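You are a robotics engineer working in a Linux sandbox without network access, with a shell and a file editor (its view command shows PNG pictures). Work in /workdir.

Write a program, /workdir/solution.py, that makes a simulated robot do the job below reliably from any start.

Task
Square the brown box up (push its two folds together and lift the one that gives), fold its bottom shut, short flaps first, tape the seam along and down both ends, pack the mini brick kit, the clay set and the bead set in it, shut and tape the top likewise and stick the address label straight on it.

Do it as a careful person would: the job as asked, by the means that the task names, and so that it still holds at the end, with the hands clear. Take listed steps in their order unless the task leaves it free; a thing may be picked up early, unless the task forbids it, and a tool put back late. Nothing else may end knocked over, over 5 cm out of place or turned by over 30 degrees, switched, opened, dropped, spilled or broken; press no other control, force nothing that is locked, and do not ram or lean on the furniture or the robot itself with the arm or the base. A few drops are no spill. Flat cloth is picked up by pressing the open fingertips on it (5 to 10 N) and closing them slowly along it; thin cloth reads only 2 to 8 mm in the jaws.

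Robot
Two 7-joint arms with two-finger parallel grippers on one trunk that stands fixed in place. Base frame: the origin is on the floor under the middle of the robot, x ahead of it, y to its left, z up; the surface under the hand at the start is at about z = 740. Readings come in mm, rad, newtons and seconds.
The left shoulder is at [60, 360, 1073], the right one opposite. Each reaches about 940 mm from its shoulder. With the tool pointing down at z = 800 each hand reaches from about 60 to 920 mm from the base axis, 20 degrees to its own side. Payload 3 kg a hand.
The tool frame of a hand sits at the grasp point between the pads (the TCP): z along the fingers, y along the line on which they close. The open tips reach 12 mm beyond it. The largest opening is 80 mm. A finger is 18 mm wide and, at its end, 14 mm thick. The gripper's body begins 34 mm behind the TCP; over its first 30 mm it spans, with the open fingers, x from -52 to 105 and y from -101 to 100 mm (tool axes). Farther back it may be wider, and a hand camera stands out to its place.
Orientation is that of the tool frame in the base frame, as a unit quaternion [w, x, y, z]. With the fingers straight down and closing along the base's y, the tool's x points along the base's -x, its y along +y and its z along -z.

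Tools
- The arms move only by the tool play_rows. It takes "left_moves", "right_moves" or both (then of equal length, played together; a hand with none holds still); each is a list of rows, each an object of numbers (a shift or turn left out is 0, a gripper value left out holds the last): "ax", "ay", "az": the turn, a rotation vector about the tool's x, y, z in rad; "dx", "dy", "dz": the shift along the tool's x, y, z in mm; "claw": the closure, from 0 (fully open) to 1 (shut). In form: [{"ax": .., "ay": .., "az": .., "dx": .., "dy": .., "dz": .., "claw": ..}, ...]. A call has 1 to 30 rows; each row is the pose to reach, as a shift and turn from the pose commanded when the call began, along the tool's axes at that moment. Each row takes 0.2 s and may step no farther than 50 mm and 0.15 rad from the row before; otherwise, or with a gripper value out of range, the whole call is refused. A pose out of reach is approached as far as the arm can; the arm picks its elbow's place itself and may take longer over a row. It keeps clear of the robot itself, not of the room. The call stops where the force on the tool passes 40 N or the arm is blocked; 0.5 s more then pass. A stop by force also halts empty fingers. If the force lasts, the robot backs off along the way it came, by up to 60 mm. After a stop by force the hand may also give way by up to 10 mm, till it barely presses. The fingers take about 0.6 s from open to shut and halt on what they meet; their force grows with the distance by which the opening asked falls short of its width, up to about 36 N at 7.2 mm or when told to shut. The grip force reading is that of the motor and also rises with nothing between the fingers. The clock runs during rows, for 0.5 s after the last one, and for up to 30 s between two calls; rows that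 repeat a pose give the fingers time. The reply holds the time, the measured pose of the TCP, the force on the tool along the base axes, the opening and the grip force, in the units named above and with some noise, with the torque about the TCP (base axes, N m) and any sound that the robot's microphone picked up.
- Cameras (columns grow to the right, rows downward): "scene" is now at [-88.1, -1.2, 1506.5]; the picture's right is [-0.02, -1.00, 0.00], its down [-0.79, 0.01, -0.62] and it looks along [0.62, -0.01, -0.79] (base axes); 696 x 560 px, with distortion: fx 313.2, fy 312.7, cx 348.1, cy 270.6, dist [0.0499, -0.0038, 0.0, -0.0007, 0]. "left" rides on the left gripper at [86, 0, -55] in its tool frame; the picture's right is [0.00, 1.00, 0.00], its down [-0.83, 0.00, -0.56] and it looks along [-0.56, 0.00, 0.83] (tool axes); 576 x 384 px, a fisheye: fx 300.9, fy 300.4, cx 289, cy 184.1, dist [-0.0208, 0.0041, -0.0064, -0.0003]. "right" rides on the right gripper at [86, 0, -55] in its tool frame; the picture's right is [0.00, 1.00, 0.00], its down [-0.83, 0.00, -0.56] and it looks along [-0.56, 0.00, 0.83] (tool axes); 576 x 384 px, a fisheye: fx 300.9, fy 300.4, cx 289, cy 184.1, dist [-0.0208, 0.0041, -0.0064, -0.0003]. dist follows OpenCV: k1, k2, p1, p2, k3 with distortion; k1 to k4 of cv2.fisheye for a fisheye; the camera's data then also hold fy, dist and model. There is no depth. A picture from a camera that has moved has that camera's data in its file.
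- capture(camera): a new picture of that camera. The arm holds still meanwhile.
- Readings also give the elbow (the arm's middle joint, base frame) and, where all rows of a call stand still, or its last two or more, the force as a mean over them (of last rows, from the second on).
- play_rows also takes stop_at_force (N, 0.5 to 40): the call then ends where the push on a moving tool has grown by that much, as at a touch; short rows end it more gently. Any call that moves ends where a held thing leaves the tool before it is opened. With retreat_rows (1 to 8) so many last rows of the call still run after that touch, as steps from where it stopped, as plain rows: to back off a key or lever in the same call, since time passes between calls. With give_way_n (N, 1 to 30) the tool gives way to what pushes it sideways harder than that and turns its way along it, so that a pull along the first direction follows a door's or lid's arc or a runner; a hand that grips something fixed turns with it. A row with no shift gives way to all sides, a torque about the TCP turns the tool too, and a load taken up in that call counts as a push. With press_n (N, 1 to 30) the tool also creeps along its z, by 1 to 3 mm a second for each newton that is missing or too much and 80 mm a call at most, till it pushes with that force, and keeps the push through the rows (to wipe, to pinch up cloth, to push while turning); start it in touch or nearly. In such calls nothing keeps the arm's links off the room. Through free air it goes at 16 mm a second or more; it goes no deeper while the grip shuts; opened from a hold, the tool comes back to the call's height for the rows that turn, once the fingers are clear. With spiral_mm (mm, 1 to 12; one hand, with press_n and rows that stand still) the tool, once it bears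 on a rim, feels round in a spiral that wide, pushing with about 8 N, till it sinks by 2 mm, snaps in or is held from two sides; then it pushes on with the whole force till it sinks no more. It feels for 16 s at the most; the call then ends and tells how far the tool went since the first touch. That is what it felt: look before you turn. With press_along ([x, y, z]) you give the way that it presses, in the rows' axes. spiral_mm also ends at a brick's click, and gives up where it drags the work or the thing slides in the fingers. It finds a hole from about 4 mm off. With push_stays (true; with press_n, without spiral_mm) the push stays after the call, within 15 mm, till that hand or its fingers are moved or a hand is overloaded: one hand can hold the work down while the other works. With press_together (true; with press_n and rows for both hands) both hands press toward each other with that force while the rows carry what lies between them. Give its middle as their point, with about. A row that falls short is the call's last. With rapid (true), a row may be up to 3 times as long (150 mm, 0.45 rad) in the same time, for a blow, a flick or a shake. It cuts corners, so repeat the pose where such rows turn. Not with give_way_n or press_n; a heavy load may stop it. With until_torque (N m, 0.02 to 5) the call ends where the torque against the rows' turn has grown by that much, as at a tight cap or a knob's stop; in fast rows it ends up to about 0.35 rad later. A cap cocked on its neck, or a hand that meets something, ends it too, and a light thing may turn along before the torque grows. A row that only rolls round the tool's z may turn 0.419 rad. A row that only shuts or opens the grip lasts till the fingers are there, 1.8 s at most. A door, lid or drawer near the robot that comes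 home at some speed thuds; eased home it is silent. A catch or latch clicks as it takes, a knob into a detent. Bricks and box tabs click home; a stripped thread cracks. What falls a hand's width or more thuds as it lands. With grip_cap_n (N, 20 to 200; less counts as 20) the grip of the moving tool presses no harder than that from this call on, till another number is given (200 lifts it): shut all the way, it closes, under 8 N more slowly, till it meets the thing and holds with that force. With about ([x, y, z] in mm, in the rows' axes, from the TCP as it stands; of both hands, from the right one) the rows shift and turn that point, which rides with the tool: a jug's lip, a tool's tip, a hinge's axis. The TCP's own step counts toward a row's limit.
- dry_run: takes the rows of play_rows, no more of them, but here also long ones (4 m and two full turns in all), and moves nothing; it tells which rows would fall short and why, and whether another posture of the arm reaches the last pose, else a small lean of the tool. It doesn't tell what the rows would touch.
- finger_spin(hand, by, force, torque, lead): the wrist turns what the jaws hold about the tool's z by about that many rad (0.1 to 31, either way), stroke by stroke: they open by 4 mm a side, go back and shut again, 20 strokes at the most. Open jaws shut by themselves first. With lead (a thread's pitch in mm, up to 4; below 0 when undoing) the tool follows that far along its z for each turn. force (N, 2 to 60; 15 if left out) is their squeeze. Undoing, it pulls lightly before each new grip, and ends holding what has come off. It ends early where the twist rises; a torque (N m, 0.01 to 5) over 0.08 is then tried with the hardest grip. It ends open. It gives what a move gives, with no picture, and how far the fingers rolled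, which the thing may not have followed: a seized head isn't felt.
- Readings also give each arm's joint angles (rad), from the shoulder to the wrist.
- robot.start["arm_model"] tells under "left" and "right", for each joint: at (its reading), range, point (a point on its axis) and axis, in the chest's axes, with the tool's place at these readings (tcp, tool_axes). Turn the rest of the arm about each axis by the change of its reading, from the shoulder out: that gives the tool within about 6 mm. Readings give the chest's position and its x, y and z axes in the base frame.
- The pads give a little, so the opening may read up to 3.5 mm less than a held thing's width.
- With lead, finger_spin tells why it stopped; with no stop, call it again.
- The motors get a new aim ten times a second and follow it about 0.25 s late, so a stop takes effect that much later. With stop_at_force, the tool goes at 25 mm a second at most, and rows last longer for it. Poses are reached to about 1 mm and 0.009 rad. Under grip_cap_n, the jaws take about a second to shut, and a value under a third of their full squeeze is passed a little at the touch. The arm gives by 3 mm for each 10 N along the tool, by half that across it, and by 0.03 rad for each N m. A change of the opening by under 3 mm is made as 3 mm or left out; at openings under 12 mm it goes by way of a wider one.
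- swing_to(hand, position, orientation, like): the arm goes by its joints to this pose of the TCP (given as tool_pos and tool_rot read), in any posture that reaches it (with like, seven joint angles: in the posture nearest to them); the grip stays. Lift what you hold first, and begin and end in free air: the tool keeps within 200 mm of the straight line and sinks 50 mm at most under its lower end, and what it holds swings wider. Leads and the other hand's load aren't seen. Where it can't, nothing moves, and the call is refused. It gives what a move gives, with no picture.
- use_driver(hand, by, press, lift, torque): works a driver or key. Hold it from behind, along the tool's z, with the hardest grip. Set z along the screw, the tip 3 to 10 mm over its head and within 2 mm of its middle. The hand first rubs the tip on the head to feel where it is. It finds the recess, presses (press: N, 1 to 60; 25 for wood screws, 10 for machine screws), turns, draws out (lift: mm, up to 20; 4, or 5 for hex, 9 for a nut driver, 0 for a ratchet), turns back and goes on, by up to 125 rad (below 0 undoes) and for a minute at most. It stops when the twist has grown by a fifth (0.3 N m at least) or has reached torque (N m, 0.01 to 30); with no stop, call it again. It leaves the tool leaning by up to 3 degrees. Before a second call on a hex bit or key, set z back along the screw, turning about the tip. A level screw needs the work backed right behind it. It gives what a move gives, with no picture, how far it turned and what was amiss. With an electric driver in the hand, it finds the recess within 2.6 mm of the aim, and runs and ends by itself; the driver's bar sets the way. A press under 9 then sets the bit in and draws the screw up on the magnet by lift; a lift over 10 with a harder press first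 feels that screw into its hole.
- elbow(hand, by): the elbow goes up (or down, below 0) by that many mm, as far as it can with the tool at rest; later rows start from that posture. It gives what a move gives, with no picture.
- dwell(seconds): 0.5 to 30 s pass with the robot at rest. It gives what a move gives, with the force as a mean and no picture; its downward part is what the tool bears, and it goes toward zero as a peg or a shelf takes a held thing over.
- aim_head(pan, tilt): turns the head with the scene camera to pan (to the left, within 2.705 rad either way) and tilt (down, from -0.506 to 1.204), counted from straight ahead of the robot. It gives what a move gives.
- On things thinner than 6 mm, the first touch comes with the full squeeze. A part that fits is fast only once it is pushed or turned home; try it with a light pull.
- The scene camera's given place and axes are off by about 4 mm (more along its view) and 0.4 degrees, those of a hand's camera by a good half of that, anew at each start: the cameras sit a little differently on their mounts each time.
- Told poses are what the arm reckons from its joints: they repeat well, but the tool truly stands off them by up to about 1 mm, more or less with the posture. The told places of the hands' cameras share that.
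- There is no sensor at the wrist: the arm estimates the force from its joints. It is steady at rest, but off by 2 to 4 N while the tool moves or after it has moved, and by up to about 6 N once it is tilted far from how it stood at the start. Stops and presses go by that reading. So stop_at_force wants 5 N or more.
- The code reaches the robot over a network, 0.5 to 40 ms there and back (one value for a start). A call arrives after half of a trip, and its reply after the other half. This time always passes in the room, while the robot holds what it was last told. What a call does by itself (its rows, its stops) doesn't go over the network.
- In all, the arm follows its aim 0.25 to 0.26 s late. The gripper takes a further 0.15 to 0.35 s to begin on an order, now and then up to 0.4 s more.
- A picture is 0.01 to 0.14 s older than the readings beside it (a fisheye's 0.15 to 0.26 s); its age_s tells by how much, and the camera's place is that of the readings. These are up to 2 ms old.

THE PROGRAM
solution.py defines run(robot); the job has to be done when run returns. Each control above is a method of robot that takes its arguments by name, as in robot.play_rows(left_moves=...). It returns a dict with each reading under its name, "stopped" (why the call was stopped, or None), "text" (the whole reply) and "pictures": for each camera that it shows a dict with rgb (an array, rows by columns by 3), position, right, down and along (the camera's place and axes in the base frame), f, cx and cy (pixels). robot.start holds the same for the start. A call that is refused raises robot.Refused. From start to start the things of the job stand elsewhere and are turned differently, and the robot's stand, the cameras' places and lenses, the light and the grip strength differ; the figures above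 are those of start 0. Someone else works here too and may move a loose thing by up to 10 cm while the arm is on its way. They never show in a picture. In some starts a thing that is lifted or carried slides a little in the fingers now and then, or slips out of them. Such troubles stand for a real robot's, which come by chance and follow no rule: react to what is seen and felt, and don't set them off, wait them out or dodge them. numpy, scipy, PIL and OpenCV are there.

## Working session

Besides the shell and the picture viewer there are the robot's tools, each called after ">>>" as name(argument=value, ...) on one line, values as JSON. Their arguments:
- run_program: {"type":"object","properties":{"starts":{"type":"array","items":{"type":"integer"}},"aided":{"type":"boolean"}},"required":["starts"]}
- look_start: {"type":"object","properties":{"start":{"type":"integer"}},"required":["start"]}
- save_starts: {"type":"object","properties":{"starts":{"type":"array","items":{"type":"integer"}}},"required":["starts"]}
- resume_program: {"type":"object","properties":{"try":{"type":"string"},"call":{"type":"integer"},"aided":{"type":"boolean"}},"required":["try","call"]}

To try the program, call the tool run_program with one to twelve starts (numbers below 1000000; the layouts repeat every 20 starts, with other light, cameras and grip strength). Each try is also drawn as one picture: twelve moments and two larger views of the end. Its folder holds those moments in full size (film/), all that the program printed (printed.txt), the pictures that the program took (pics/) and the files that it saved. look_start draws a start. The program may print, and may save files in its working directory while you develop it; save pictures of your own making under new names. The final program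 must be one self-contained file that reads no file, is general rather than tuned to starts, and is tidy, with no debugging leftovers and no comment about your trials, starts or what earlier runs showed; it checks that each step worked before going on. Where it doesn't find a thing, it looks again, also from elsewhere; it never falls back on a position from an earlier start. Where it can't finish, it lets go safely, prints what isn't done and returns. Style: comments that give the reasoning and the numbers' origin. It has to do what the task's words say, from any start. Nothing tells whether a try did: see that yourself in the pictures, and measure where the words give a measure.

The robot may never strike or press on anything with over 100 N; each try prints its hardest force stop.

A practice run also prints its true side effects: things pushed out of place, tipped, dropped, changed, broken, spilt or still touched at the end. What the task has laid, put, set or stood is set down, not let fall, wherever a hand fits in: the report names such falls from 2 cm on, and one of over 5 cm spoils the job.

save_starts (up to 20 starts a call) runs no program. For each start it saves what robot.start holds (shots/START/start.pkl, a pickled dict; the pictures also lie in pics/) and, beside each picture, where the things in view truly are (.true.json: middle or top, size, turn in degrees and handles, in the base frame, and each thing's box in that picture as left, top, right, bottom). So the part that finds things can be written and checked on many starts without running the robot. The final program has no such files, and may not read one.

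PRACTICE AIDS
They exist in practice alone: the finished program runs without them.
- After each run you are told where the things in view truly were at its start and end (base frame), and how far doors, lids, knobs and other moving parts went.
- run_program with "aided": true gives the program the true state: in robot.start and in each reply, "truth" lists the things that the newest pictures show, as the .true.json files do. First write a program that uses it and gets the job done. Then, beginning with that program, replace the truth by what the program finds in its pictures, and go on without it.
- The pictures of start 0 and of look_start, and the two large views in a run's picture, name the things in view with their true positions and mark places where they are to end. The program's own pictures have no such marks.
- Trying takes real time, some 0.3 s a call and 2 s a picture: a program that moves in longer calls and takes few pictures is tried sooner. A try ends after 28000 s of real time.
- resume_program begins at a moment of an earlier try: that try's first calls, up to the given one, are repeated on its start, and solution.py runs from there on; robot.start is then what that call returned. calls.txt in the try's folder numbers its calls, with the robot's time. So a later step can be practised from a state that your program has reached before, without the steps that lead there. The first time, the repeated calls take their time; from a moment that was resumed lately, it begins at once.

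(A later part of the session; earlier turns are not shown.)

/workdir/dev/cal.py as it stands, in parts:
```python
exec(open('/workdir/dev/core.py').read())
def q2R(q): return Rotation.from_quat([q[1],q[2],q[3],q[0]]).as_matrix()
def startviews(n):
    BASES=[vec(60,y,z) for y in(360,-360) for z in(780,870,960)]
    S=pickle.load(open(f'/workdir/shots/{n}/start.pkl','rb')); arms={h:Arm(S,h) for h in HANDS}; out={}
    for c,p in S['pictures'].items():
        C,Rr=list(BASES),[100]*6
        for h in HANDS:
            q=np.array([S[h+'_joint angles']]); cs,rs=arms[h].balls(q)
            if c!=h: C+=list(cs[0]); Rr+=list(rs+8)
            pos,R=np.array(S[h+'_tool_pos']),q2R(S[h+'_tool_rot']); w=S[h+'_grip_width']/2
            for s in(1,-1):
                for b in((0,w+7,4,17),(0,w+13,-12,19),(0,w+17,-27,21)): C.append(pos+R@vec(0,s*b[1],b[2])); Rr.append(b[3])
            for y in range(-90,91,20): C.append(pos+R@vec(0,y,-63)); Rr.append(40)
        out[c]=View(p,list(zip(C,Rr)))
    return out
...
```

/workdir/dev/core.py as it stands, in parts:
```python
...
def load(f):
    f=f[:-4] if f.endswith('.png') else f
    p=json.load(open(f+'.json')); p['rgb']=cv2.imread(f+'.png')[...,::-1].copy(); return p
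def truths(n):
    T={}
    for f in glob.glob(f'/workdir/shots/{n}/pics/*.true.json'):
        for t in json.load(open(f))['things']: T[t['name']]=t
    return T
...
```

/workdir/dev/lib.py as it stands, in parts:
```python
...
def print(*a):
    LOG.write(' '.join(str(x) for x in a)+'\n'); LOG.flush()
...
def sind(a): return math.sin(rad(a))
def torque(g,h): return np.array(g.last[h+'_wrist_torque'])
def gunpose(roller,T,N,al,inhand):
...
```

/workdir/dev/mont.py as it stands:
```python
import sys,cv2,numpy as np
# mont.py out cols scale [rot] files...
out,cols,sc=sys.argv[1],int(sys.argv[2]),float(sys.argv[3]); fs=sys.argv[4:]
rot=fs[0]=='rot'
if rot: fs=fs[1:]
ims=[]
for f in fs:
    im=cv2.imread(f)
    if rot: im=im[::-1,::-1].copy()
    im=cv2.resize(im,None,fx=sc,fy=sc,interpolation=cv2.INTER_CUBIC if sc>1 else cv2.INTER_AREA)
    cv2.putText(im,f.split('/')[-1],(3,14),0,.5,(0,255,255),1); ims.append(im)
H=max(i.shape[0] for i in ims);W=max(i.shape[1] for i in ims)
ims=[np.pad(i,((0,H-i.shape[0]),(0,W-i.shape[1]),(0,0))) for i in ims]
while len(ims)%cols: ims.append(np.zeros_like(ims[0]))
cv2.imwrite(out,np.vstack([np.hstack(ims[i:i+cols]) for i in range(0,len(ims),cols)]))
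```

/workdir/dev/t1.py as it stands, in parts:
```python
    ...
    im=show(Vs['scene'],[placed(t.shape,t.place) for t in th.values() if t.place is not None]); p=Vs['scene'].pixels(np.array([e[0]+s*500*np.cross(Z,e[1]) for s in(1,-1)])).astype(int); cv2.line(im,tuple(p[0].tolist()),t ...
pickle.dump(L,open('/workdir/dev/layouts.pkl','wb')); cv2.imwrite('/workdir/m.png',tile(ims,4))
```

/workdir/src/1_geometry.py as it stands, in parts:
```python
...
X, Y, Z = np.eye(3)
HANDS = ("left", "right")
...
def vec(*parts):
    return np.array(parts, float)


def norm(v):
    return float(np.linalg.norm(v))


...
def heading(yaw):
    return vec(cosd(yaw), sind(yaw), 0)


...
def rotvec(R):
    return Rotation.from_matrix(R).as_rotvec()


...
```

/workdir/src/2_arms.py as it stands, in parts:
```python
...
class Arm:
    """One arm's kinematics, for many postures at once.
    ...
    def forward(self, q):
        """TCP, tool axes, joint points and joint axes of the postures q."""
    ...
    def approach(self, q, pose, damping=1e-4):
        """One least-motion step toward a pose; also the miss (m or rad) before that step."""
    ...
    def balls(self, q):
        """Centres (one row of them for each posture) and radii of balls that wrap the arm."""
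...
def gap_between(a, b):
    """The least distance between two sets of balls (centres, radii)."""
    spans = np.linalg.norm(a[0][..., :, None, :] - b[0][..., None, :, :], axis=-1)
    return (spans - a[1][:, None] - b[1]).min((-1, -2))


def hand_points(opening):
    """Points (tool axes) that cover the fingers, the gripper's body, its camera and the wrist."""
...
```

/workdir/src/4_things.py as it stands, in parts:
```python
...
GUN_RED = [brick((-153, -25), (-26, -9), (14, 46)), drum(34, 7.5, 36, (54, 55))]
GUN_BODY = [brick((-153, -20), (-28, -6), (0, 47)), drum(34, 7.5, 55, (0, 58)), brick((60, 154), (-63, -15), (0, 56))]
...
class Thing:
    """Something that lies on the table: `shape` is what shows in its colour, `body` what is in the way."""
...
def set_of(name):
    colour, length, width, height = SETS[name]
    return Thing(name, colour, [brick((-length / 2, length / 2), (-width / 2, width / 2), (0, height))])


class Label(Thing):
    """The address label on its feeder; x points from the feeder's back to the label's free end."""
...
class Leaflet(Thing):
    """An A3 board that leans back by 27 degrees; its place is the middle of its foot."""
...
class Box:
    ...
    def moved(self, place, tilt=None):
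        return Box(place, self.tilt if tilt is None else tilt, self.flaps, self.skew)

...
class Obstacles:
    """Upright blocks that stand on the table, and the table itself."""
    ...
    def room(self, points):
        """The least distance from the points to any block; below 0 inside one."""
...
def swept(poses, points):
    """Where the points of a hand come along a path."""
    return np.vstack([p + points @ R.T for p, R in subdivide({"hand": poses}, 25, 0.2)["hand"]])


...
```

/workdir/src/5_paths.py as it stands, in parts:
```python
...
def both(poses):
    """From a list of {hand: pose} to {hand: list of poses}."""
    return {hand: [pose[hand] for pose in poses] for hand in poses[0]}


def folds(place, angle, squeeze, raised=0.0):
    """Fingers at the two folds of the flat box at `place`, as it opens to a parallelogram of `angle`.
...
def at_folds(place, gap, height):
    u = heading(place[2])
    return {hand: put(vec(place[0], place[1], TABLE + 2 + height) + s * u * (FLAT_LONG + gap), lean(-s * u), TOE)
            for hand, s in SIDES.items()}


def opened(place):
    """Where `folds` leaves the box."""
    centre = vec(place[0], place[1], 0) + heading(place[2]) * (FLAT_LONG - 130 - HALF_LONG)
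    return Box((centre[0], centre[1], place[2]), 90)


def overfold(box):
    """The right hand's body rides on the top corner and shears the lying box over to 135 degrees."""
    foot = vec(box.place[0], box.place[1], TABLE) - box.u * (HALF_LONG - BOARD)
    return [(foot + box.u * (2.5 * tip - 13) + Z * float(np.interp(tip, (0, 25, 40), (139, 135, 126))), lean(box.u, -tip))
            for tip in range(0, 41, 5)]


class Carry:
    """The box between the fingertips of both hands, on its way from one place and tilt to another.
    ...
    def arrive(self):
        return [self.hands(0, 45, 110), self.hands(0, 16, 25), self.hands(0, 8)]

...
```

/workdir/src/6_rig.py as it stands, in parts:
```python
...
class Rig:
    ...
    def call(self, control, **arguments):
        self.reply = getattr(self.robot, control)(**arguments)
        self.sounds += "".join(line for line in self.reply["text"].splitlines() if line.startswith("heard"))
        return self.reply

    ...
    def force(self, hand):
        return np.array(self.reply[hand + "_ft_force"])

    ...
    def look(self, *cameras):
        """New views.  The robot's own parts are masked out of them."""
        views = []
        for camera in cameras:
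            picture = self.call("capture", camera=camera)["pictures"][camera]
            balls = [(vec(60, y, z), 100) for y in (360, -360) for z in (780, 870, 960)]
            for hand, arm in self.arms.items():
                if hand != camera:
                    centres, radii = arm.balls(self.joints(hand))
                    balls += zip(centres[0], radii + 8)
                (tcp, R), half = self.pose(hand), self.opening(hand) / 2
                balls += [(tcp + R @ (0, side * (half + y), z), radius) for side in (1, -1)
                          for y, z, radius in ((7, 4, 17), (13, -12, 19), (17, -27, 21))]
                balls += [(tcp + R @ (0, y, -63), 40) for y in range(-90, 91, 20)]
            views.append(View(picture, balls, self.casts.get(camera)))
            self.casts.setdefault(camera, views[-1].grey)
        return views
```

>>> run_program(starts=[6,15,3,14,4], aided=true)

```text
start 6: the program crashed; ended at 4 s after 5 calls; force stops 0; side effects: none; picture: runs/020_start6/film.png
truly, at the start (base frame, mm): brown box middle [420.0, -155.0, 742.0], turned -90.0 degrees; mini brick kit middle [335.0, 29.0, 760.0], turned -177.0 degrees; brown box inside top [375.0, -155.0, 828.0], turned -90.0 degrees; clay set middle [396.0, 188.0, 760.0], turned 70.0 degrees; bead set middle [653.0, -159.0, 757.0], turned -51.0 degrees; address label middle [520.0, 120.0, 815.0], turned -90.0 degrees; brown box back top flap middle [514.0, -325.0, 752.0], turned to 0.0 degrees (shut 90.0, open 0.0); brown box back wall middle [420.0, -325.0, 752.0], turned to 178.0 degrees (shut 90.0, open 0.0); brown box front top flap middle [514.0, -155.0, 742.0], turned to 0.0 degrees (shut 90.0, open 0.0); brown box left top flap middle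 [510.0, -120.0, 749.0], turned to 0.0 degrees (shut 90.0, open 0.0); brown box left wall middle [420.0, -120.0, 749.0], turned to 2.0 degrees (shut 90.0, open 0.0); label feeder middle [546.0, 120.0, 777.0], turned -90.0 degrees; brown box back bottom flap middle [326.0, -325.0, 752.0], turned to 0.0 degrees (shut 90.0, open 0.0); brown box front bottom flap middle [326.0, -155.0, 742.0], turned to 0.0 degrees (shut 90.0, open 0.0); brown box left bottom flap middle [330.0, -120.0, 749.0], turned to 0.0 degrees (shut 90.0, open 0.0); box leaflet middle [819.0, -260.0, 873.0], turned -90.0 degrees
truly, at the end (base frame, mm): brown box middle [420.0, -155.0, 742.0], turned -90.0 degrees; mini brick kit middle [335.0, 29.0, 760.0], turned -177.0 degrees; brown box inside top [375.0, -155.0, 828.0], turned -90.0 degrees; clay set middle [396.0, 188.0, 760.0], turned 70.0 degrees; bead set middle [653.0, -159.0, 757.0], turned -51.0 degrees; address label middle [520.0, 120.0, 815.0], turned -90.0 degrees; label feeder middle [546.0, 120.0, 777.0], turned -90.0 degrees; red tape gun middle [429.0, -596.0, 769.0], turned 10.0 degrees; brown box back top flap middle [514.0, -325.0, 752.0], turned to 0.0 degrees (shut 90.0, open 0.0); brown box back wall middle [420.0, -325.0, 752.0], turned to 178.0 degrees (shut 90.0, open 0.0); brown box back bottom flap middle [326.0, -325.0, 752.0], turned to 0.0 degrees (shut 90.0, open 0.0)
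truly, parts that move: brown box back top flap turns from 90 (shut) to 0 (open) degrees: 0 at the start, 0 to 0 on the way, 0 at the end; brown box back wall turns from 90 (shut) to 0 (open) degrees: 178 at the start, 178 to 178 on the way, 178 at the end; brown box front top flap turns from 90 (shut) to 0 (open) degrees: 0 at the start, 0 to 0 on the way, 0 at the end; brown box left top flap turns from 90 (shut) to 0 (open) degrees: 0 at the start, 0 to 0 on the way, 0 at the end; brown box left wall turns from 90 (shut) to 0 (open) degrees: 2 at the start, 2 to 2 on the way, 2 at the end; brown box back bottom flap turns from 90 (shut) to 0 (open) degrees: 0 at the start, 0 to 0 on the way, 0 at the end; brown box front bottom flap turns from 90 (shut) to 0 (open) degrees: 0 at the start, 0 to 0 on the way, 0 at the end; brown box left bottom flap turns from 90 (shut) to 0 (open) degrees: 0 at the start, 0 to 0 on the way, 0 at the end
Traceback (most recent call last):
  File "solution.py", line 886, in run
    g.look(c); out.append({k:v for k,v in g.reply.items()})
    ~~~~~~^^^
  File "solution.py", line 869, in look
    centres, radii = arm.balls(self.joints(hand))
                               ~~~~~~~~~~~^^^^^^
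  File "solution.py", line 758, in joints
    return np.array([self.reply[hand + "_joint angles"]])
                     ~~~~~~~~~~^^^^^^^^^^^^^^^^^^^^^^^^
KeyError: 'left_joint angles'

start 15: the program crashed; ended at 5 s after 5 calls; force stops 0; side effects: none; picture: runs/020_start15/film.png
truly, at the start (base frame, mm): brown box middle [420.0, -55.0, 742.0], turned -90.0 degrees; mini brick kit middle [308.0, 217.0, 760.0], turned 74.0 degrees; brown box inside top [375.0, -55.0, 828.0], turned -90.0 degrees; clay set middle [408.0, 239.0, 760.0], turned 96.0 degrees; bead set middle [647.0, -61.0, 757.0], turned 80.0 degrees; address label middle [520.0, 220.0, 815.0], turned -90.0 degrees; label feeder middle [546.0, 220.0, 777.0], turned -90.0 degrees; brown box back top flap middle [514.0, -225.0, 752.0], turned to 0.0 degrees (shut 90.0, open 0.0); box leaflet middle [819.0, -160.0, 873.0], turned -90.0 degrees; brown box front top flap middle [514.0, -55.0, 742.0], turned to 0.0 degrees (shut 90.0, open 0.0); brown box left top flap middle [510.0, -20.0, 749.0], turned to 0.0 degrees (shut 90.0, open 0.0); brown box back wall middle [420.0, -225.0, 752.0], turned to 178.0 degrees (shut 90.0, open 0.0); brown box left wall middle [420.0, -20.0, 749.0], turned to 2.0 degrees (shut 90.0, open 0.0); brown box back bottom flap middle [326.0, -225.0, 752.0], turned to 0.0 degrees (shut 90.0, open 0.0); brown box front bottom flap middle [326.0, -55.0, 742.0], turned to 0.0 degrees (shut 90.0, open 0.0); brown box left bottom flap middle [330.0, -20.0, 749.0], turned to 0.0 degrees (shut 90.0, open 0.0)
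truly, at the end (base frame, mm): brown box middle [420.0, -55.0, 742.0], turned -90.0 degrees; mini brick kit middle [308.0, 217.0, 760.0], turned 74.0 degrees; brown box inside top [375.0, -55.0, 828.0], turned -90.0 degrees; clay set middle [408.0, 239.0, 760.0], turned 96.0 degrees; bead set middle [647.0, -61.0, 757.0], turned 80.0 degrees; address label middle [520.0, 220.0, 815.0], turned -90.0 degrees; red tape gun middle [429.0, -496.0, 769.0], turned 10.0 degrees; label feeder middle [546.0, 220.0, 777.0], turned -90.0 degrees; brown box left top flap middle [510.0, -20.0, 749.0], turned to 0.0 degrees (shut 90.0, open 0.0); brown box left wall middle [420.0, -20.0, 749.0], turned to 2.0 degrees (shut 90.0, open 0.0); brown box front top flap middle [514.0, -55.0, 742.0], turned to 0.0 degrees (shut 90.0, open 0.0); brown box back top flap middle [514.0, -225.0, 752.0], turned to 0.0 degrees (shut 90.0, open 0.0); brown box left bottom flap middle [330.0, -20.0, 749.0], turned to 0.0 degrees (shut 90.0, open 0.0); brown box back wall middle [420.0, -225.0, 752.0], turned to 178.0 degrees (shut 90.0, open 0.0)
truly, parts that move: brown box back top flap turns from 90 (shut) to 0 (open) degrees: 0 at the start, 0 to 0 on the way, 0 at the end; brown box front top flap turns from 90 (shut) to 0 (open) degrees: 0 at the start, 0 to 0 on the way, 0 at the end; brown box left top flap turns from 90 (shut) to 0 (open) degrees: 0 at the start, 0 to 0 on the way, 0 at the end; brown box back wall turns from 90 (shut) to 0 (open) degrees: 178 at the start, 178 to 178 on the way, 178 at the end; brown box left wall turns from 90 (shut) to 0 (open) degrees: 2 at the start, 2 to 2 on the way, 2 at the end; brown box back bottom flap turns from 90 (shut) to 0 (open) degrees: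 0 at the start, 0 to 0 on the way, 0 at the end; brown box front bottom flap turns from 90 (shut) to 0 (open) degrees: 0 at the start, 0 to 0 on the way, 0 at the end; brown box left bottom flap turns from 90 (shut) to 0 (open) degrees: 0 at the start, 0 to 0 on the way, 0 at the end
Traceback (most recent call last):
  File "solution.py", line 886, in run
    g.look(c); out.append({k:v for k,v in g.reply.items()})
    ~~~~~~^^^
  File "solution.py", line 869, in look
    centres, radii = arm.balls(self.joints(hand))
                               ~~~~~~~~~~~^^^^^^
  File "solution.py", line 758, in joints
    return np.array([self.reply[hand + "_joint angles"]])
                     ~~~~~~~~~~^^^^^^^^^^^^^^^^^^^^^^^^
KeyError: 'left_joint angles'

start 3: the program crashed; ended at 6 s after 5 calls; force stops 0; side effects: none; picture: runs/020_start3/film.png
truly, at the start (base frame, mm): brown box middle [483.0, -57.0, 742.0], turned -88.0 degrees; mini brick kit middle [353.0, 167.0, 760.0], turned 92.0 degrees; brown box inside top [439.0, -59.0, 828.0], turned -88.0 degrees; clay set middle [493.0, 230.0, 760.0], turned -121.0 degrees; bead set middle [692.0, -80.0, 757.0], turned 34.0 degrees; address label middle [640.0, 151.0, 815.0], turned -90.0 degrees; label feeder middle [666.0, 151.0, 777.0], turned -90.0 degrees; brown box back wall middle [490.0, -227.0, 752.0], turned to 178.0 degrees (shut 90.0, open 0.0); brown box back top flap middle [584.0, -223.0, 752.0], turned to 0.0 degrees (shut 90.0, open 0.0); brown box back bottom flap middle [397.0, -231.0, 752.0], turned to 0.0 degrees (shut 90.0, open 0.0); brown box front top flap middle [577.0, -53.0, 742.0], turned to 0.0 degrees (shut 90.0, open 0.0); brown box left wall middle [482.0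, -22.0, 749.0], turned to 2.0 degrees (shut 90.0, open 0.0); brown box left top flap middle [572.0, -18.0, 749.0], turned to 0.0 degrees (shut 90.0, open 0.0); brown box front bottom flap middle [389.0, -61.0, 742.0], turned to 0.0 degrees (shut 90.0, open 0.0); brown box left bottom flap middle [392.0, -26.0, 749.0], turned to 0.0 degrees (shut 90.0, open 0.0); red tape gun middle [554.0, -445.0, 769.0], turned -8.0 degrees
truly, at the end (base frame, mm): brown box middle [483.0, -57.0, 742.0], turned -88.0 degrees; mini brick kit middle [353.0, 167.0, 760.0], turned 92.0 degrees; brown box inside top [439.0, -59.0, 828.0], turned -88.0 degrees; clay set middle [493.0, 230.0, 760.0], turned -121.0 degrees; bead set middle [692.0, -80.0, 757.0], turned 34.0 degrees; address label middle [640.0, 151.0, 815.0], turned -90.0 degrees; red tape gun middle [554.0, -445.0, 769.0], turned -8.0 degrees; label feeder middle [666.0, 151.0, 777.0], turned -90.0 degrees; brown box left wall middle [482.0, -22.0, 749.0], turned to 2.0 degrees (shut 90.0, open 0.0); brown box left top flap middle [572.0, -18.0, 749.0], turned to 0.0 degrees (shut 90.0, open 0.0); brown box left bottom flap middle [392.0, -26.0, 749.0], turned to 0.0 degrees (shut 90.0, open 0.0); brown box front top flap middle [577.0, -53.0, 742.0], turned to 0.0 degrees (shut 90.0, open 0.0); brown box right bottom flap middle [402.0, -266.0, 745.0], turned to -0.0 degrees (shut 90.0, open 0.0); brown box back wall middle [490.0, -227.0, 752.0], turned to 178.0 degrees (shut 90.0, open 0.0); brown box front bottom flap middle [389.0, -61.0, 742.0], turned to 0.0 degrees (shut 90.0, open 0.0); brown box back top flap middle [584.0, -223.0, 752.0], turned to 0.0 degrees (shut 90.0, open 0.0)
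truly, parts that move: brown box back wall turns from 90 (shut) to 0 (open) degrees: 178 at the start, 178 to 178 on the way, 178 at the end; brown box back top flap turns from 90 (shut) to 0 (open) degrees: 0 at the start, 0 to 0 on the way, 0 at the end; brown box back bottom flap turns from 90 (shut) to 0 (open) degrees: 0 at the start, 0 to 0 on the way, 0 at the end; brown box front top flap turns from 90 (shut) to 0 (open) degrees: 0 at the start, 0 to 0 on the way, 0 at the end; brown box left wall turns from 90 (shut) to 0 (open) degrees: 2 at the start, 2 to 2 on the way, 2 at the end; brown box left top flap turns from 90 (shut) to 0 (open) degrees: 0 at the start, 0 to 0 on the way, 0 at the end; brown box front bottom flap turns from 90 (shut) to 0 (open) degrees: 0 at the start, 0 to 0 on the way, 0 at the end; brown box left bottom flap turns from 90 (shut) to 0 (open) degrees: 0 at the start, 0 to 0 on the way, 0 at the end
Traceback (most recent call last):
  File "solution.py", line 886, in run
    g.look(c); out.append({k:v for k,v in g.reply.items()})
    ~~~~~~^^^
  File "solution.py", line 869, in look
    centres, radii = arm.balls(self.joints(hand))
                               ~~~~~~~~~~~^^^^^^
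  File "solution.py", line 758, in joints
    return np.array([self.reply[hand + "_joint angles"]])
                     ~~~~~~~~~~^^^^^^^^^^^^^^^^^^^^^^^^
KeyError: 'left_joint angles'

start 14: the program crashed; ended at 7 s after 5 calls; force stops 0; side effects: none; picture: runs/020_start14/film.png
truly, at the start (base frame, mm): brown box middle [549.0, -15.0, 742.0], turned -64.0 degrees; mini brick kit middle [418.0, 356.0, 760.0], turned -161.0 degrees; brown box inside top [509.0, -35.0, 828.0], turned -64.0 degrees; clay set middle [454.0, 195.0, 760.0], turned -158.0 degrees; bead set middle [729.0, 137.0, 757.0], turned -4.0 degrees; address label middle [692.0, 251.0, 815.0], turned -87.0 degrees; brown box back bottom flap middle [540.0, -209.0, 752.0], turned to 0.0 degrees (shut 90.0, open 0.0); brown box back wall middle [624.0, -168.0, 752.0], turned to 178.0 degrees (shut 90.0, open 0.0); brown box front bottom flap middle [465.0, -56.0, 742.0], turned to 0.0 degrees (shut 90.0, open 0.0); brown box left bottom flap middle [453.0, -23.0, 749.0], turned to 0.0 degrees (shut 90.0, open 0.0); label feeder middle [717.0, 252.0, 777.0], turned -87.0 degrees; brown box left wall middle [534.0, 16.0, 749.0], turned to 2.0 degrees (shut 90.0, open 0.0); brown box left top flap middle [615.0, 56.0, 749.0], turned to 0.0 degrees (shut 90.0, open 0.0); brown box back top flap middle [708.0, -126.0, 752.0], turned to 0.0 degrees (shut 90.0, open 0.0); brown box front top flap middle [633.0, 26.0, 742.0], turned to 0.0 degrees (shut 90.0, open 0.0); red tape gun middle [594.0, -440.0, 769.0], turned 19.0 degrees
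truly, at the end (base frame, mm): brown box middle [549.0, -15.0, 742.0], turned -64.0 degrees; mini brick kit middle [418.0, 356.0, 760.0], turned -161.0 degrees; brown box inside top [509.0, -35.0, 828.0], turned -64.0 degrees; clay set middle [454.0, 195.0, 760.0], turned -158.0 degrees; bead set middle [729.0, 137.0, 757.0], turned -4.0 degrees; address label middle [692.0, 251.0, 815.0], turned -87.0 degrees; red tape gun middle [594.0, -440.0, 769.0], turned 19.0 degrees; brown box left wall middle [534.0, 16.0, 749.0], turned to 2.0 degrees (shut 90.0, open 0.0); brown box left top flap middle [615.0, 56.0, 749.0], turned to 0.0 degrees (shut 90.0, open 0.0); brown box left bottom flap middle [453.0, -23.0, 749.0], turned to 0.0 degrees (shut 90.0, open 0.0); brown box front top flap middle [633.0, 26.0, 742.0], turned to 0.0 degrees (shut 90.0, open 0.0); brown box front bottom flap middle [465.0, -56.0, 742.0], turned to 0.0 degrees (shut 90.0, open 0.0); label feeder middle [717.0, 252.0, 777.0], turned -87.0 degrees; brown box back bottom flap middle [540.0, -209.0, 752.0], turned to 0.0 degrees (shut 90.0, open 0.0)
truly, parts that move: brown box back bottom flap turns from 90 (shut) to 0 (open) degrees: 0 at the start, 0 to 0 on the way, 0 at the end; brown box back wall turns from 90 (shut) to 0 (open) degrees: 178 at the start, 178 to 178 on the way, 178 at the end; brown box front bottom flap turns from 90 (shut) to 0 (open) degrees: 0 at the start, 0 to 0 on the way, 0 at the end; brown box left bottom flap turns from 90 (shut) to 0 (open) degrees: 0 at the start, 0 to 0 on the way, 0 at the end; brown box left wall turns from 90 (shut) to 0 (open) degrees: 2 at the start, 2 to 2 on the way, 2 at the end; brown box left top flap turns from 90 (shut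) to 0 (open) degrees: 0 at the start, 0 to 0 on the way, 0 at the end; brown box back top flap turns from 90 (shut) to 0 (open) degrees: 0 at the start, 0 to 0 on the way, 0 at the end; brown box front top flap turns from 90 (shut) to 0 (open) degrees: 0 at the start, 0 to 0 on the way, 0 at the end
Traceback (most recent call last):
  File "solution.py", line 886, in run
    g.look(c); out.append({k:v for k,v in g.reply.items()})
    ~~~~~~^^^
  File "solution.py", line 869, in look
    centres, radii = arm.balls(self.joints(hand))
                               ~~~~~~~~~~~^^^^^^
  File "solution.py", line 758, in joints
    return np.array([self.reply[hand + "_joint angles"]])
                     ~~~~~~~~~~^^^^^^^^^^^^^^^^^^^^^^^^
KeyError: 'left_joint angles'

start 4: the program crashed; ended at 6 s after 5 calls; force stops 0; side effects: none; picture: runs/020_start4/film.png
truly, at the start (base frame, mm): brown box middle [492.0, -159.0, 742.0], turned -87.0 degrees; mini brick kit middle [485.0, 158.0, 760.0], turned -93.0 degrees; brown box inside top [447.0, -162.0, 828.0], turned -87.0 degrees; clay set middle [589.0, 257.0, 760.0], turned 79.0 degrees; bead set middle [775.0, -167.0, 757.0], turned -148.0 degrees; address label middle [647.0, 69.0, 815.0], turned -76.0 degrees; brown box back wall middle [500.0, -329.0, 752.0], turned to 178.0 degrees (shut 90.0, open 0.0); brown box back bottom flap middle [407.0, -334.0, 752.0], turned to 0.0 degrees (shut 90.0, open 0.0); brown box left wall middle [490.0, -124.0, 749.0], turned to 2.0 degrees (shut 90.0, open 0.0); brown box front bottom flap middle [398.0, -164.0, 742.0], turned to 0.0 degrees (shut 90.0, open 0.0); brown box left bottom flap middle [400.0, -129.0, 749.0], turned to 0.0 degrees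 (shut 90.0, open 0.0); brown box back top flap middle [594.0, -325.0, 752.0], turned to 0.0 degrees (shut 90.0, open 0.0); brown box front top flap middle [586.0, -155.0, 742.0], turned to 0.0 degrees (shut 90.0, open 0.0); brown box left top flap middle [580.0, -120.0, 749.0], turned to 0.0 degrees (shut 90.0, open 0.0); label feeder middle [672.0, 76.0, 777.0], turned -76.0 degrees; red tape gun middle [679.0, -551.0, 769.0], turned 14.0 degrees
truly, at the end (base frame, mm): brown box middle [492.0, -159.0, 742.0], turned -87.0 degrees; mini brick kit middle [485.0, 158.0, 760.0], turned -93.0 degrees; brown box inside top [447.0, -162.0, 828.0], turned -87.0 degrees; clay set middle [589.0, 257.0, 760.0], turned 79.0 degrees; bead set middle [775.0, -167.0, 757.0], turned -148.0 degrees; address label middle [647.0, 69.0, 815.0], turned -76.0 degrees; brown box back wall middle [500.0, -329.0, 752.0], turned to 178.0 degrees (shut 90.0, open 0.0); label feeder middle [672.0, 76.0, 777.0], turned -76.0 degrees; brown box back bottom flap middle [407.0, -334.0, 752.0], turned to 0.0 degrees (shut 90.0, open 0.0); brown box back top flap middle [594.0, -325.0, 752.0], turned to 0.0 degrees (shut 90.0, open 0.0); red tape gun middle [679.0, -551.0, 769.0], turned 14.0 degrees
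truly, parts that move: brown box back wall turns from 90 (shut) to 0 (open) degrees: 178 at the start, 178 to 178 on the way, 178 at the end; brown box back bottom flap turns from 90 (shut) to 0 (open) degrees: 0 at the start, 0 to 0 on the way, 0 at the end; brown box left wall turns from 90 (shut) to 0 (open) degrees: 2 at the start, 2 to 2 on the way, 2 at the end; brown box front bottom flap turns from 90 (shut) to 0 (open) degrees: 0 at the start, 0 to 0 on the way, 0 at the end; brown box left bottom flap turns from 90 (shut) to 0 (open) degrees: 0 at the start, 0 to 0 on the way, 0 at the end; brown box back top flap turns from 90 (shut) to 0 (open) degrees: 0 at the start, 0 to 0 on the way, 0 at the end; brown box front top flap turns from 90 (shut) to 0 (open) degrees: 0 at the start, 0 to 0 on the way, 0 at the end; brown box left top flap turns from 90 (shut) to 0 (open) degrees: 0 at the start, 0 to 0 on the way, 0 at the end
Traceback (most recent call last):
  File "solution.py", line 886, in run
    g.look(c); out.append({k:v for k,v in g.reply.items()})
    ~~~~~~^^^
  File "solution.py", line 869, in look
    centres, radii = arm.balls(self.joints(hand))
                               ~~~~~~~~~~~^^^^^^
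  File "solution.py", line 758, in joints
    return np.array([self.reply[hand + "_joint angles"]])
                     ~~~~~~~~~~^^^^^^^^^^^^^^^^^^^^^^^^
KeyError: 'left_joint angles'
```

```bash
cd /workdir; ls runs | tail -5; ls runs/$(ls runs | tail -1) runs/$(ls runs | tail -1)/pics; cat runs/$(ls runs | tail -1)/calls.txt
```

```text
020_start14
020_start15
020_start3
020_start4
020_start6
runs/020_start6:
calls.txt
film
film.png
pics
printed.txt
solution.py

runs/020_start6/pics:
000_left.json
000_left.png
000_right.json
000_right.png
000_scene.json
000_scene.png
005_scene.json
005_scene.png
1 1.2 s aim_head
2 2.3 s play_rows
3 3.7 s play_rows
4 4.4 s play_rows
5 4.4 s capture
```

```bash
cd /workdir; python3 - <<'E'
s=open('src/6_rig.py').read()
s=s.replace('picture = self.call("capture", camera=camera)["pictures"][camera]','picture = self.robot.capture(camera=camera)["pictures"][camera]')
open('src/6_rig.py','w').write(s)
E
python3 dev/mont.py m.png 2 0.8 runs/020_start{6,15,14,4}/pics/005_scene.png; cat runs/015_start7/log.txt | grep -o "(.*)\|lbf=[0-9]*\|released.*| l\|later" | tr '\n' ' '
```

```text
lbf=0 lbf=1 (8, 54) lbf=10 (22, 46) lbf=23 (33, 30) lbf=45 (37, 12) lbf=68 (37, 0) lbf=86 released from 90 | l lbf=44 (35, -12) lbf=114 (33, -24) lbf=142 (30, -30) lbf=154 (26, -33) lbf=162 (22, -35) lbf=170 released | l lbf=98 later lbf=98 [ WARN:0@0.034] global loadsave.cpp:275 findDecoder imread_('runs/020_start14/pics/005_scene.png'): can't open/read file: check file path/integrity
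Traceback (most recent call last):
  File "/workdir/dev/mont.py", line 10, in <module>
    im=cv2.resize(im,None,fx=sc,fy=sc,interpolation=cv2.INTER_CUBIC if sc>1 else cv2.INTER_AREA)
cv2.error: OpenCV(4.12.0) /io/opencv/modules/imgproc/src/resize.cpp:4208: error: (-215:Assertion failed) !ssize.empty() in function 'resize'
```

View /workdir/m.png

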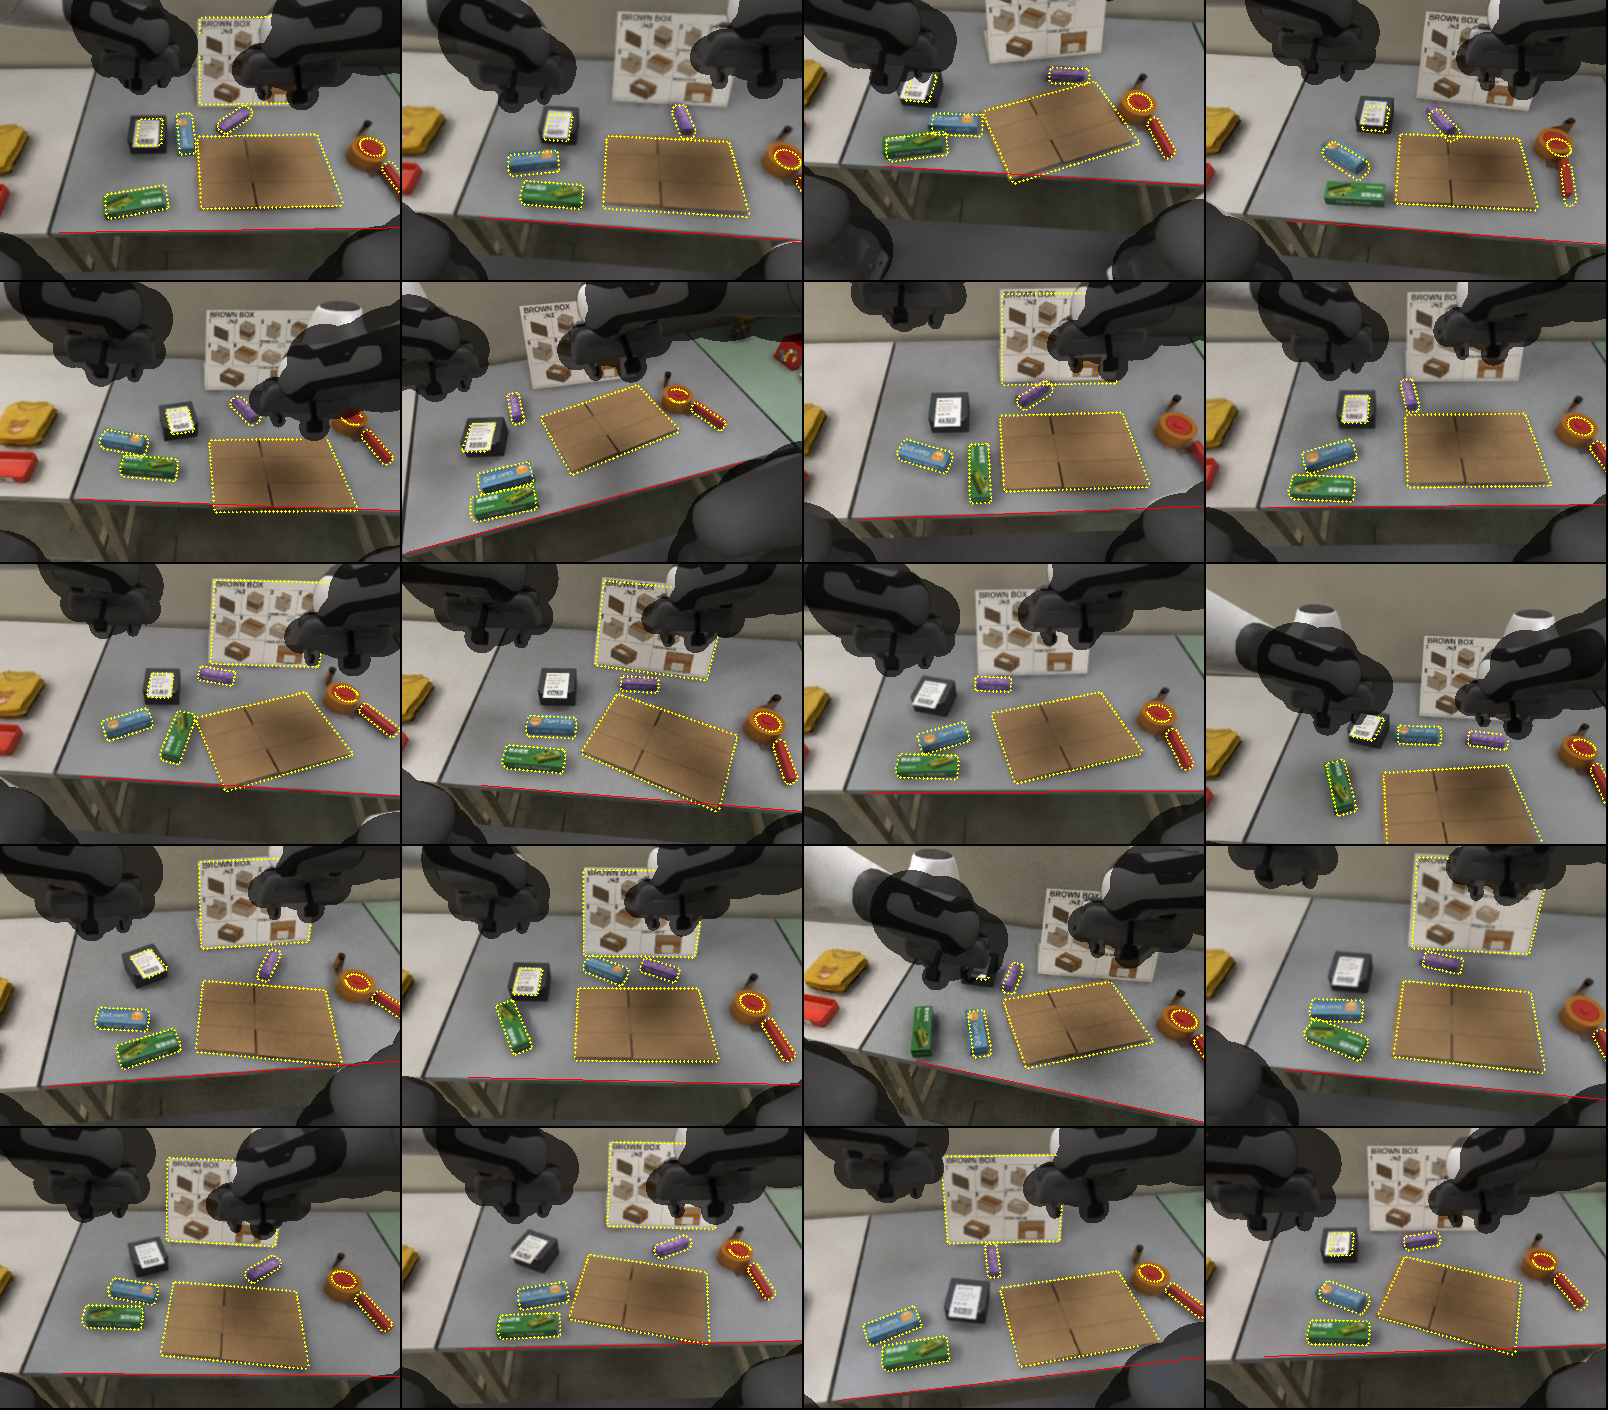

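```bash
cd /workdir; cat > dev/mock.py <<'E'
exec(open('/workdir/dev/core.py').read())
import time
def layout(n):
    n%=20; T=truths(n); L=pickle.load(open('/workdir/dev/layouts.pkl','rb'))[n]; out={'edge':(L[1][0],X.copy())}
    extra={6:{'red tape gun':dict(centre=[429,-596],yaw=10)},15:{'red tape gun':dict(centre=[429,-496],yaw=10)}}
    T.update(extra.get(n,{}))
    for k in('brown box','mini brick kit','clay set','bead set','address label','red tape gun','box leaflet'):
        if k in T: out[k]=true_place(k,T[k])
        else: out[k]=None
    return out
def true_place(k,g):
    c=vec(*g['centre'][:2],g['yaw'])
    if k=='brown box': c[:2]+=85*heading(c[2])[:2]; c[2]+=180
    if k=='box leaflet': c[2]+=90; c[:2]-=92*heading(c[2])[:2]
    if k=='address label': c[2]+=270
    return c
def q2R(q): return Rotation.from_quat([q[1],q[2],q[3],q[0]]).as_matrix()
class Mock:
    class Refused(Exception): pass
    def __init__(s,n):
        s.start=pickle.load(open(f'/workdir/shots/{n%20}/start.pkl','rb')); s.arms={h:Arm(s.start,h) for h in HANDS}
        s.q={h:np.array([s.start[h+'_joint angles']]) for h in HANDS}; s.cmd={h:(np.array(s.start[h+'_tool_pos']),q2R(s.start[h+'_tool_rot'])) for h in HANDS}
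        s.w={h:80. for h in HANDS}; s.t=0; s.calls=0; s.swings=0; s.gap=999; s.room=9
    def reply(s,text=''):
        s.calls+=1; r=dict(stopped=None,text=text,clock=round(s.t,1))
        for h in HANDS:
            p,R,_,_=s.arms[h].forward(s.q[h]); x,y,z,w=Rotation.from_matrix(R[0]).as_quat()
            r.update({h+'_tool_pos':p[0].tolist(),h+'_tool_rot':[w,x,y,z],h+'_ft_force':[0,0,0],h+'_wrist_torque':[0,0,0],h+'_grip_width':s.w[h],h+'_joint angles':s.q[h][0].tolist()})
        return r
    def play_rows(s,**kw):
        rows={h:kw[h+'_moves'] for h in HANDS if h+'_moves' in kw}; base=dict(s.cmd); s.t+=.5
        assert len({len(r) for r in rows.values()})==1
        for i in range(len(next(iter(rows.values())))):
            s.t+=.2
            for h in rows:
                r=rows[h][i]; p=base[h][0]+base[h][1]@[r['dx'],r['dy'],r['dz']]; R=base[h][1]@Rotation.from_rotvec([r['ax'],r['ay'],r['az']]).as_matrix()
                assert norm(p-s.cmd[h][0])<50 and norm(rotvec(R.T@s.cmd[h][1]))<.15
                s.cmd[h]=(p,R)
                if 'claw' in r: assert 0<=r['claw']<=1; s.w[h]=80*(1-r['claw'])
                for _ in range(5): s.q[h],miss=s.arms[h].approach(s.q[h],(p,R))
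                a=s.arms[h]; s.room=min(s.room,np.minimum(s.q[h]-a.low,a.high-s.q[h]).min())
                if miss[0]>.01: return s.reply(f'{h} out of reach {s.q[h]}')
            s.gap=min(s.gap,gap_between(*(s.arms[h].balls(s.q[h]) for h in HANDS))[0])
        return s.reply()
    def swing_to(s,hand,position,orientation,like):
        s.q[hand]=np.array([like]); s.cmd[hand]=(np.array(position),q2R(orientation)); s.t+=3; s.swings+=1; return s.reply()
    def dwell(s,seconds): s.t+=seconds; return s.reply()
    def aim_head(s,**k): return s.reply()
E
cat > dev/t2.py <<'E'
exec(open('/workdir/dev/mock.py').read())
for n in range(20):
    L=layout(n); th={'mini brick kit':set_of('brick kit'),'clay set':set_of('clay set'),'bead set':set_of('bead set'),'address label':Label(),'red tape gun':Thing('gun','red',GUN_RED,GUN_BODY),'box leaflet':Leaflet()}
    pl=L['brown box']; b=opened(pl)
    P1=both([at_folds(pl,8,100),at_folds(pl,8,0)]+[folds(pl,a,0) for a in range(0,91,10)])
    P2={'right':overfold(b)}; P3=both(Carry(b,b.moved(b.place,180),-20).arrive())
    o=f'{n:2d} {pl.round()}'
    for k,t in th.items():
        t.place=L[k]
        if t.place is None: o+=' | none'; continue
        ob=Obstacles([t]); o+=f' | {k[:4]}'
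        for P in(P1,P2,P3): o+=f' {min(99,min(ob.room(swept(p,hand_points(48))) for p in P.values())):3.0f}'
    print(o)
E
python3 dev/t2.py
```

```text
 0 [ 470. -240.   90.] | mini  55  99  99 | clay  11  99  84 | bead  53  99  99 | addr  31  99  93 | none | none
 1 [ 470. -190.   90.] | mini  17  99  99 | clay  32  99  99 | bead  99  99  99 | addr  31  99  93 | red    6  99  33 | none
 2 [ 498. -155.  113.] | mini  36  99  99 | clay   6  99  77 | bead  45  99  99 | addr  99  99  99 | red  -16  73  31 | box   99  99  99
 3 [ 486. -142.   92.] | mini  11  99  95 | clay  24  99  98 | bead  66  99  99 | addr   4  99  99 | red    2  99  42 | none
 4 [ 496. -244.   93.] | mini  24  99  99 | clay  99  99  99 | bead  99  99  99 | addr  18  99  99 | red   30  99  69 | none
 5 [ 601. -289.  100.] | mini  88  99  99 | clay  50  99  99 | bead  55  99  99 | addr  46  99  99 | none | none
 6 [ 420. -240.   90.] | mini  -2  99  61 | clay  35  99  99 | bead  76  99  99 | addr  31  99  93 | red    6  99  33 | box   99  99  99
 7 [ 470. -240.   90.] | mini  99  99  99 | clay  45  99  99 | bead  56  99  99 | addr  31  99  93 | none | box   99  99  99
 8 [ 500. -211.  110.] | mini  11  99  86 | clay  99  99  99 | bead  99  99  99 | addr  76  99  99 | red   -7  86  38 | none
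 9 [ 455. -152.   68.] | mini  71  99  99 | clay  14  99  84 | bead  64  99  99 | addr -12  99  73 | none | box   99  99  99
10 [ 521. -221.  104.] | mini  33  99  99 | clay  37  99  99 | bead  99  99  99 | addr  99  99  99 | none | box   99  99  99
11 [ 407. -138.   97.] | mini  19  99  94 | clay  99  99  99 | bead  99  99  99 | addr  99  99  99 | none | box   99  99  99
12 [ 440. -283.   80.] | mini  24  99  99 | clay  46  99  99 | bead  99  99  99 | addr  66  99  99 | red    7  99  88 | box   99  99  99
13 [ 470. -140.   90.] | mini  48  99  99 | clay  63  99  99 | bead  95  99  99 | addr  31  99  93 | none | box   99  99  99
14 [586. -91. 116.] | mini  99  99  99 | clay  20  99  93 | bead  62  99  99 | addr  68  99  99 | red   12  99  47 | none
15 [ 420. -140.   90.] | mini  25  99  99 | clay  24  99  99 | bead  99  99  99 | addr  31  99  93 | red    6  99  33 | box   99  99  99
16 [ 443. -128.   84.] | mini  14  99  85 | clay  13  99  81 | bead  99  99  99 | addr  53  99  99 | none | box   99  99  99
17 [ 492. -171.   76.] | mini  47  99  99 | clay  -1  99  60 | bead  99  99  99 | addr   1  99  99 | red   71  99  99 | none
18 [ 400. -316.   94.] | mini  70  99  99 | clay  99  99  99 | bead  91  99  99 | addr -12  99  64 | none | box   99  99  99
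19 [ 500. -204.   70.] | mini  78  99  99 | clay  12  99  99 | bead  81  99  99 | addr  21  99  99 | red   64  99  99 | none
```

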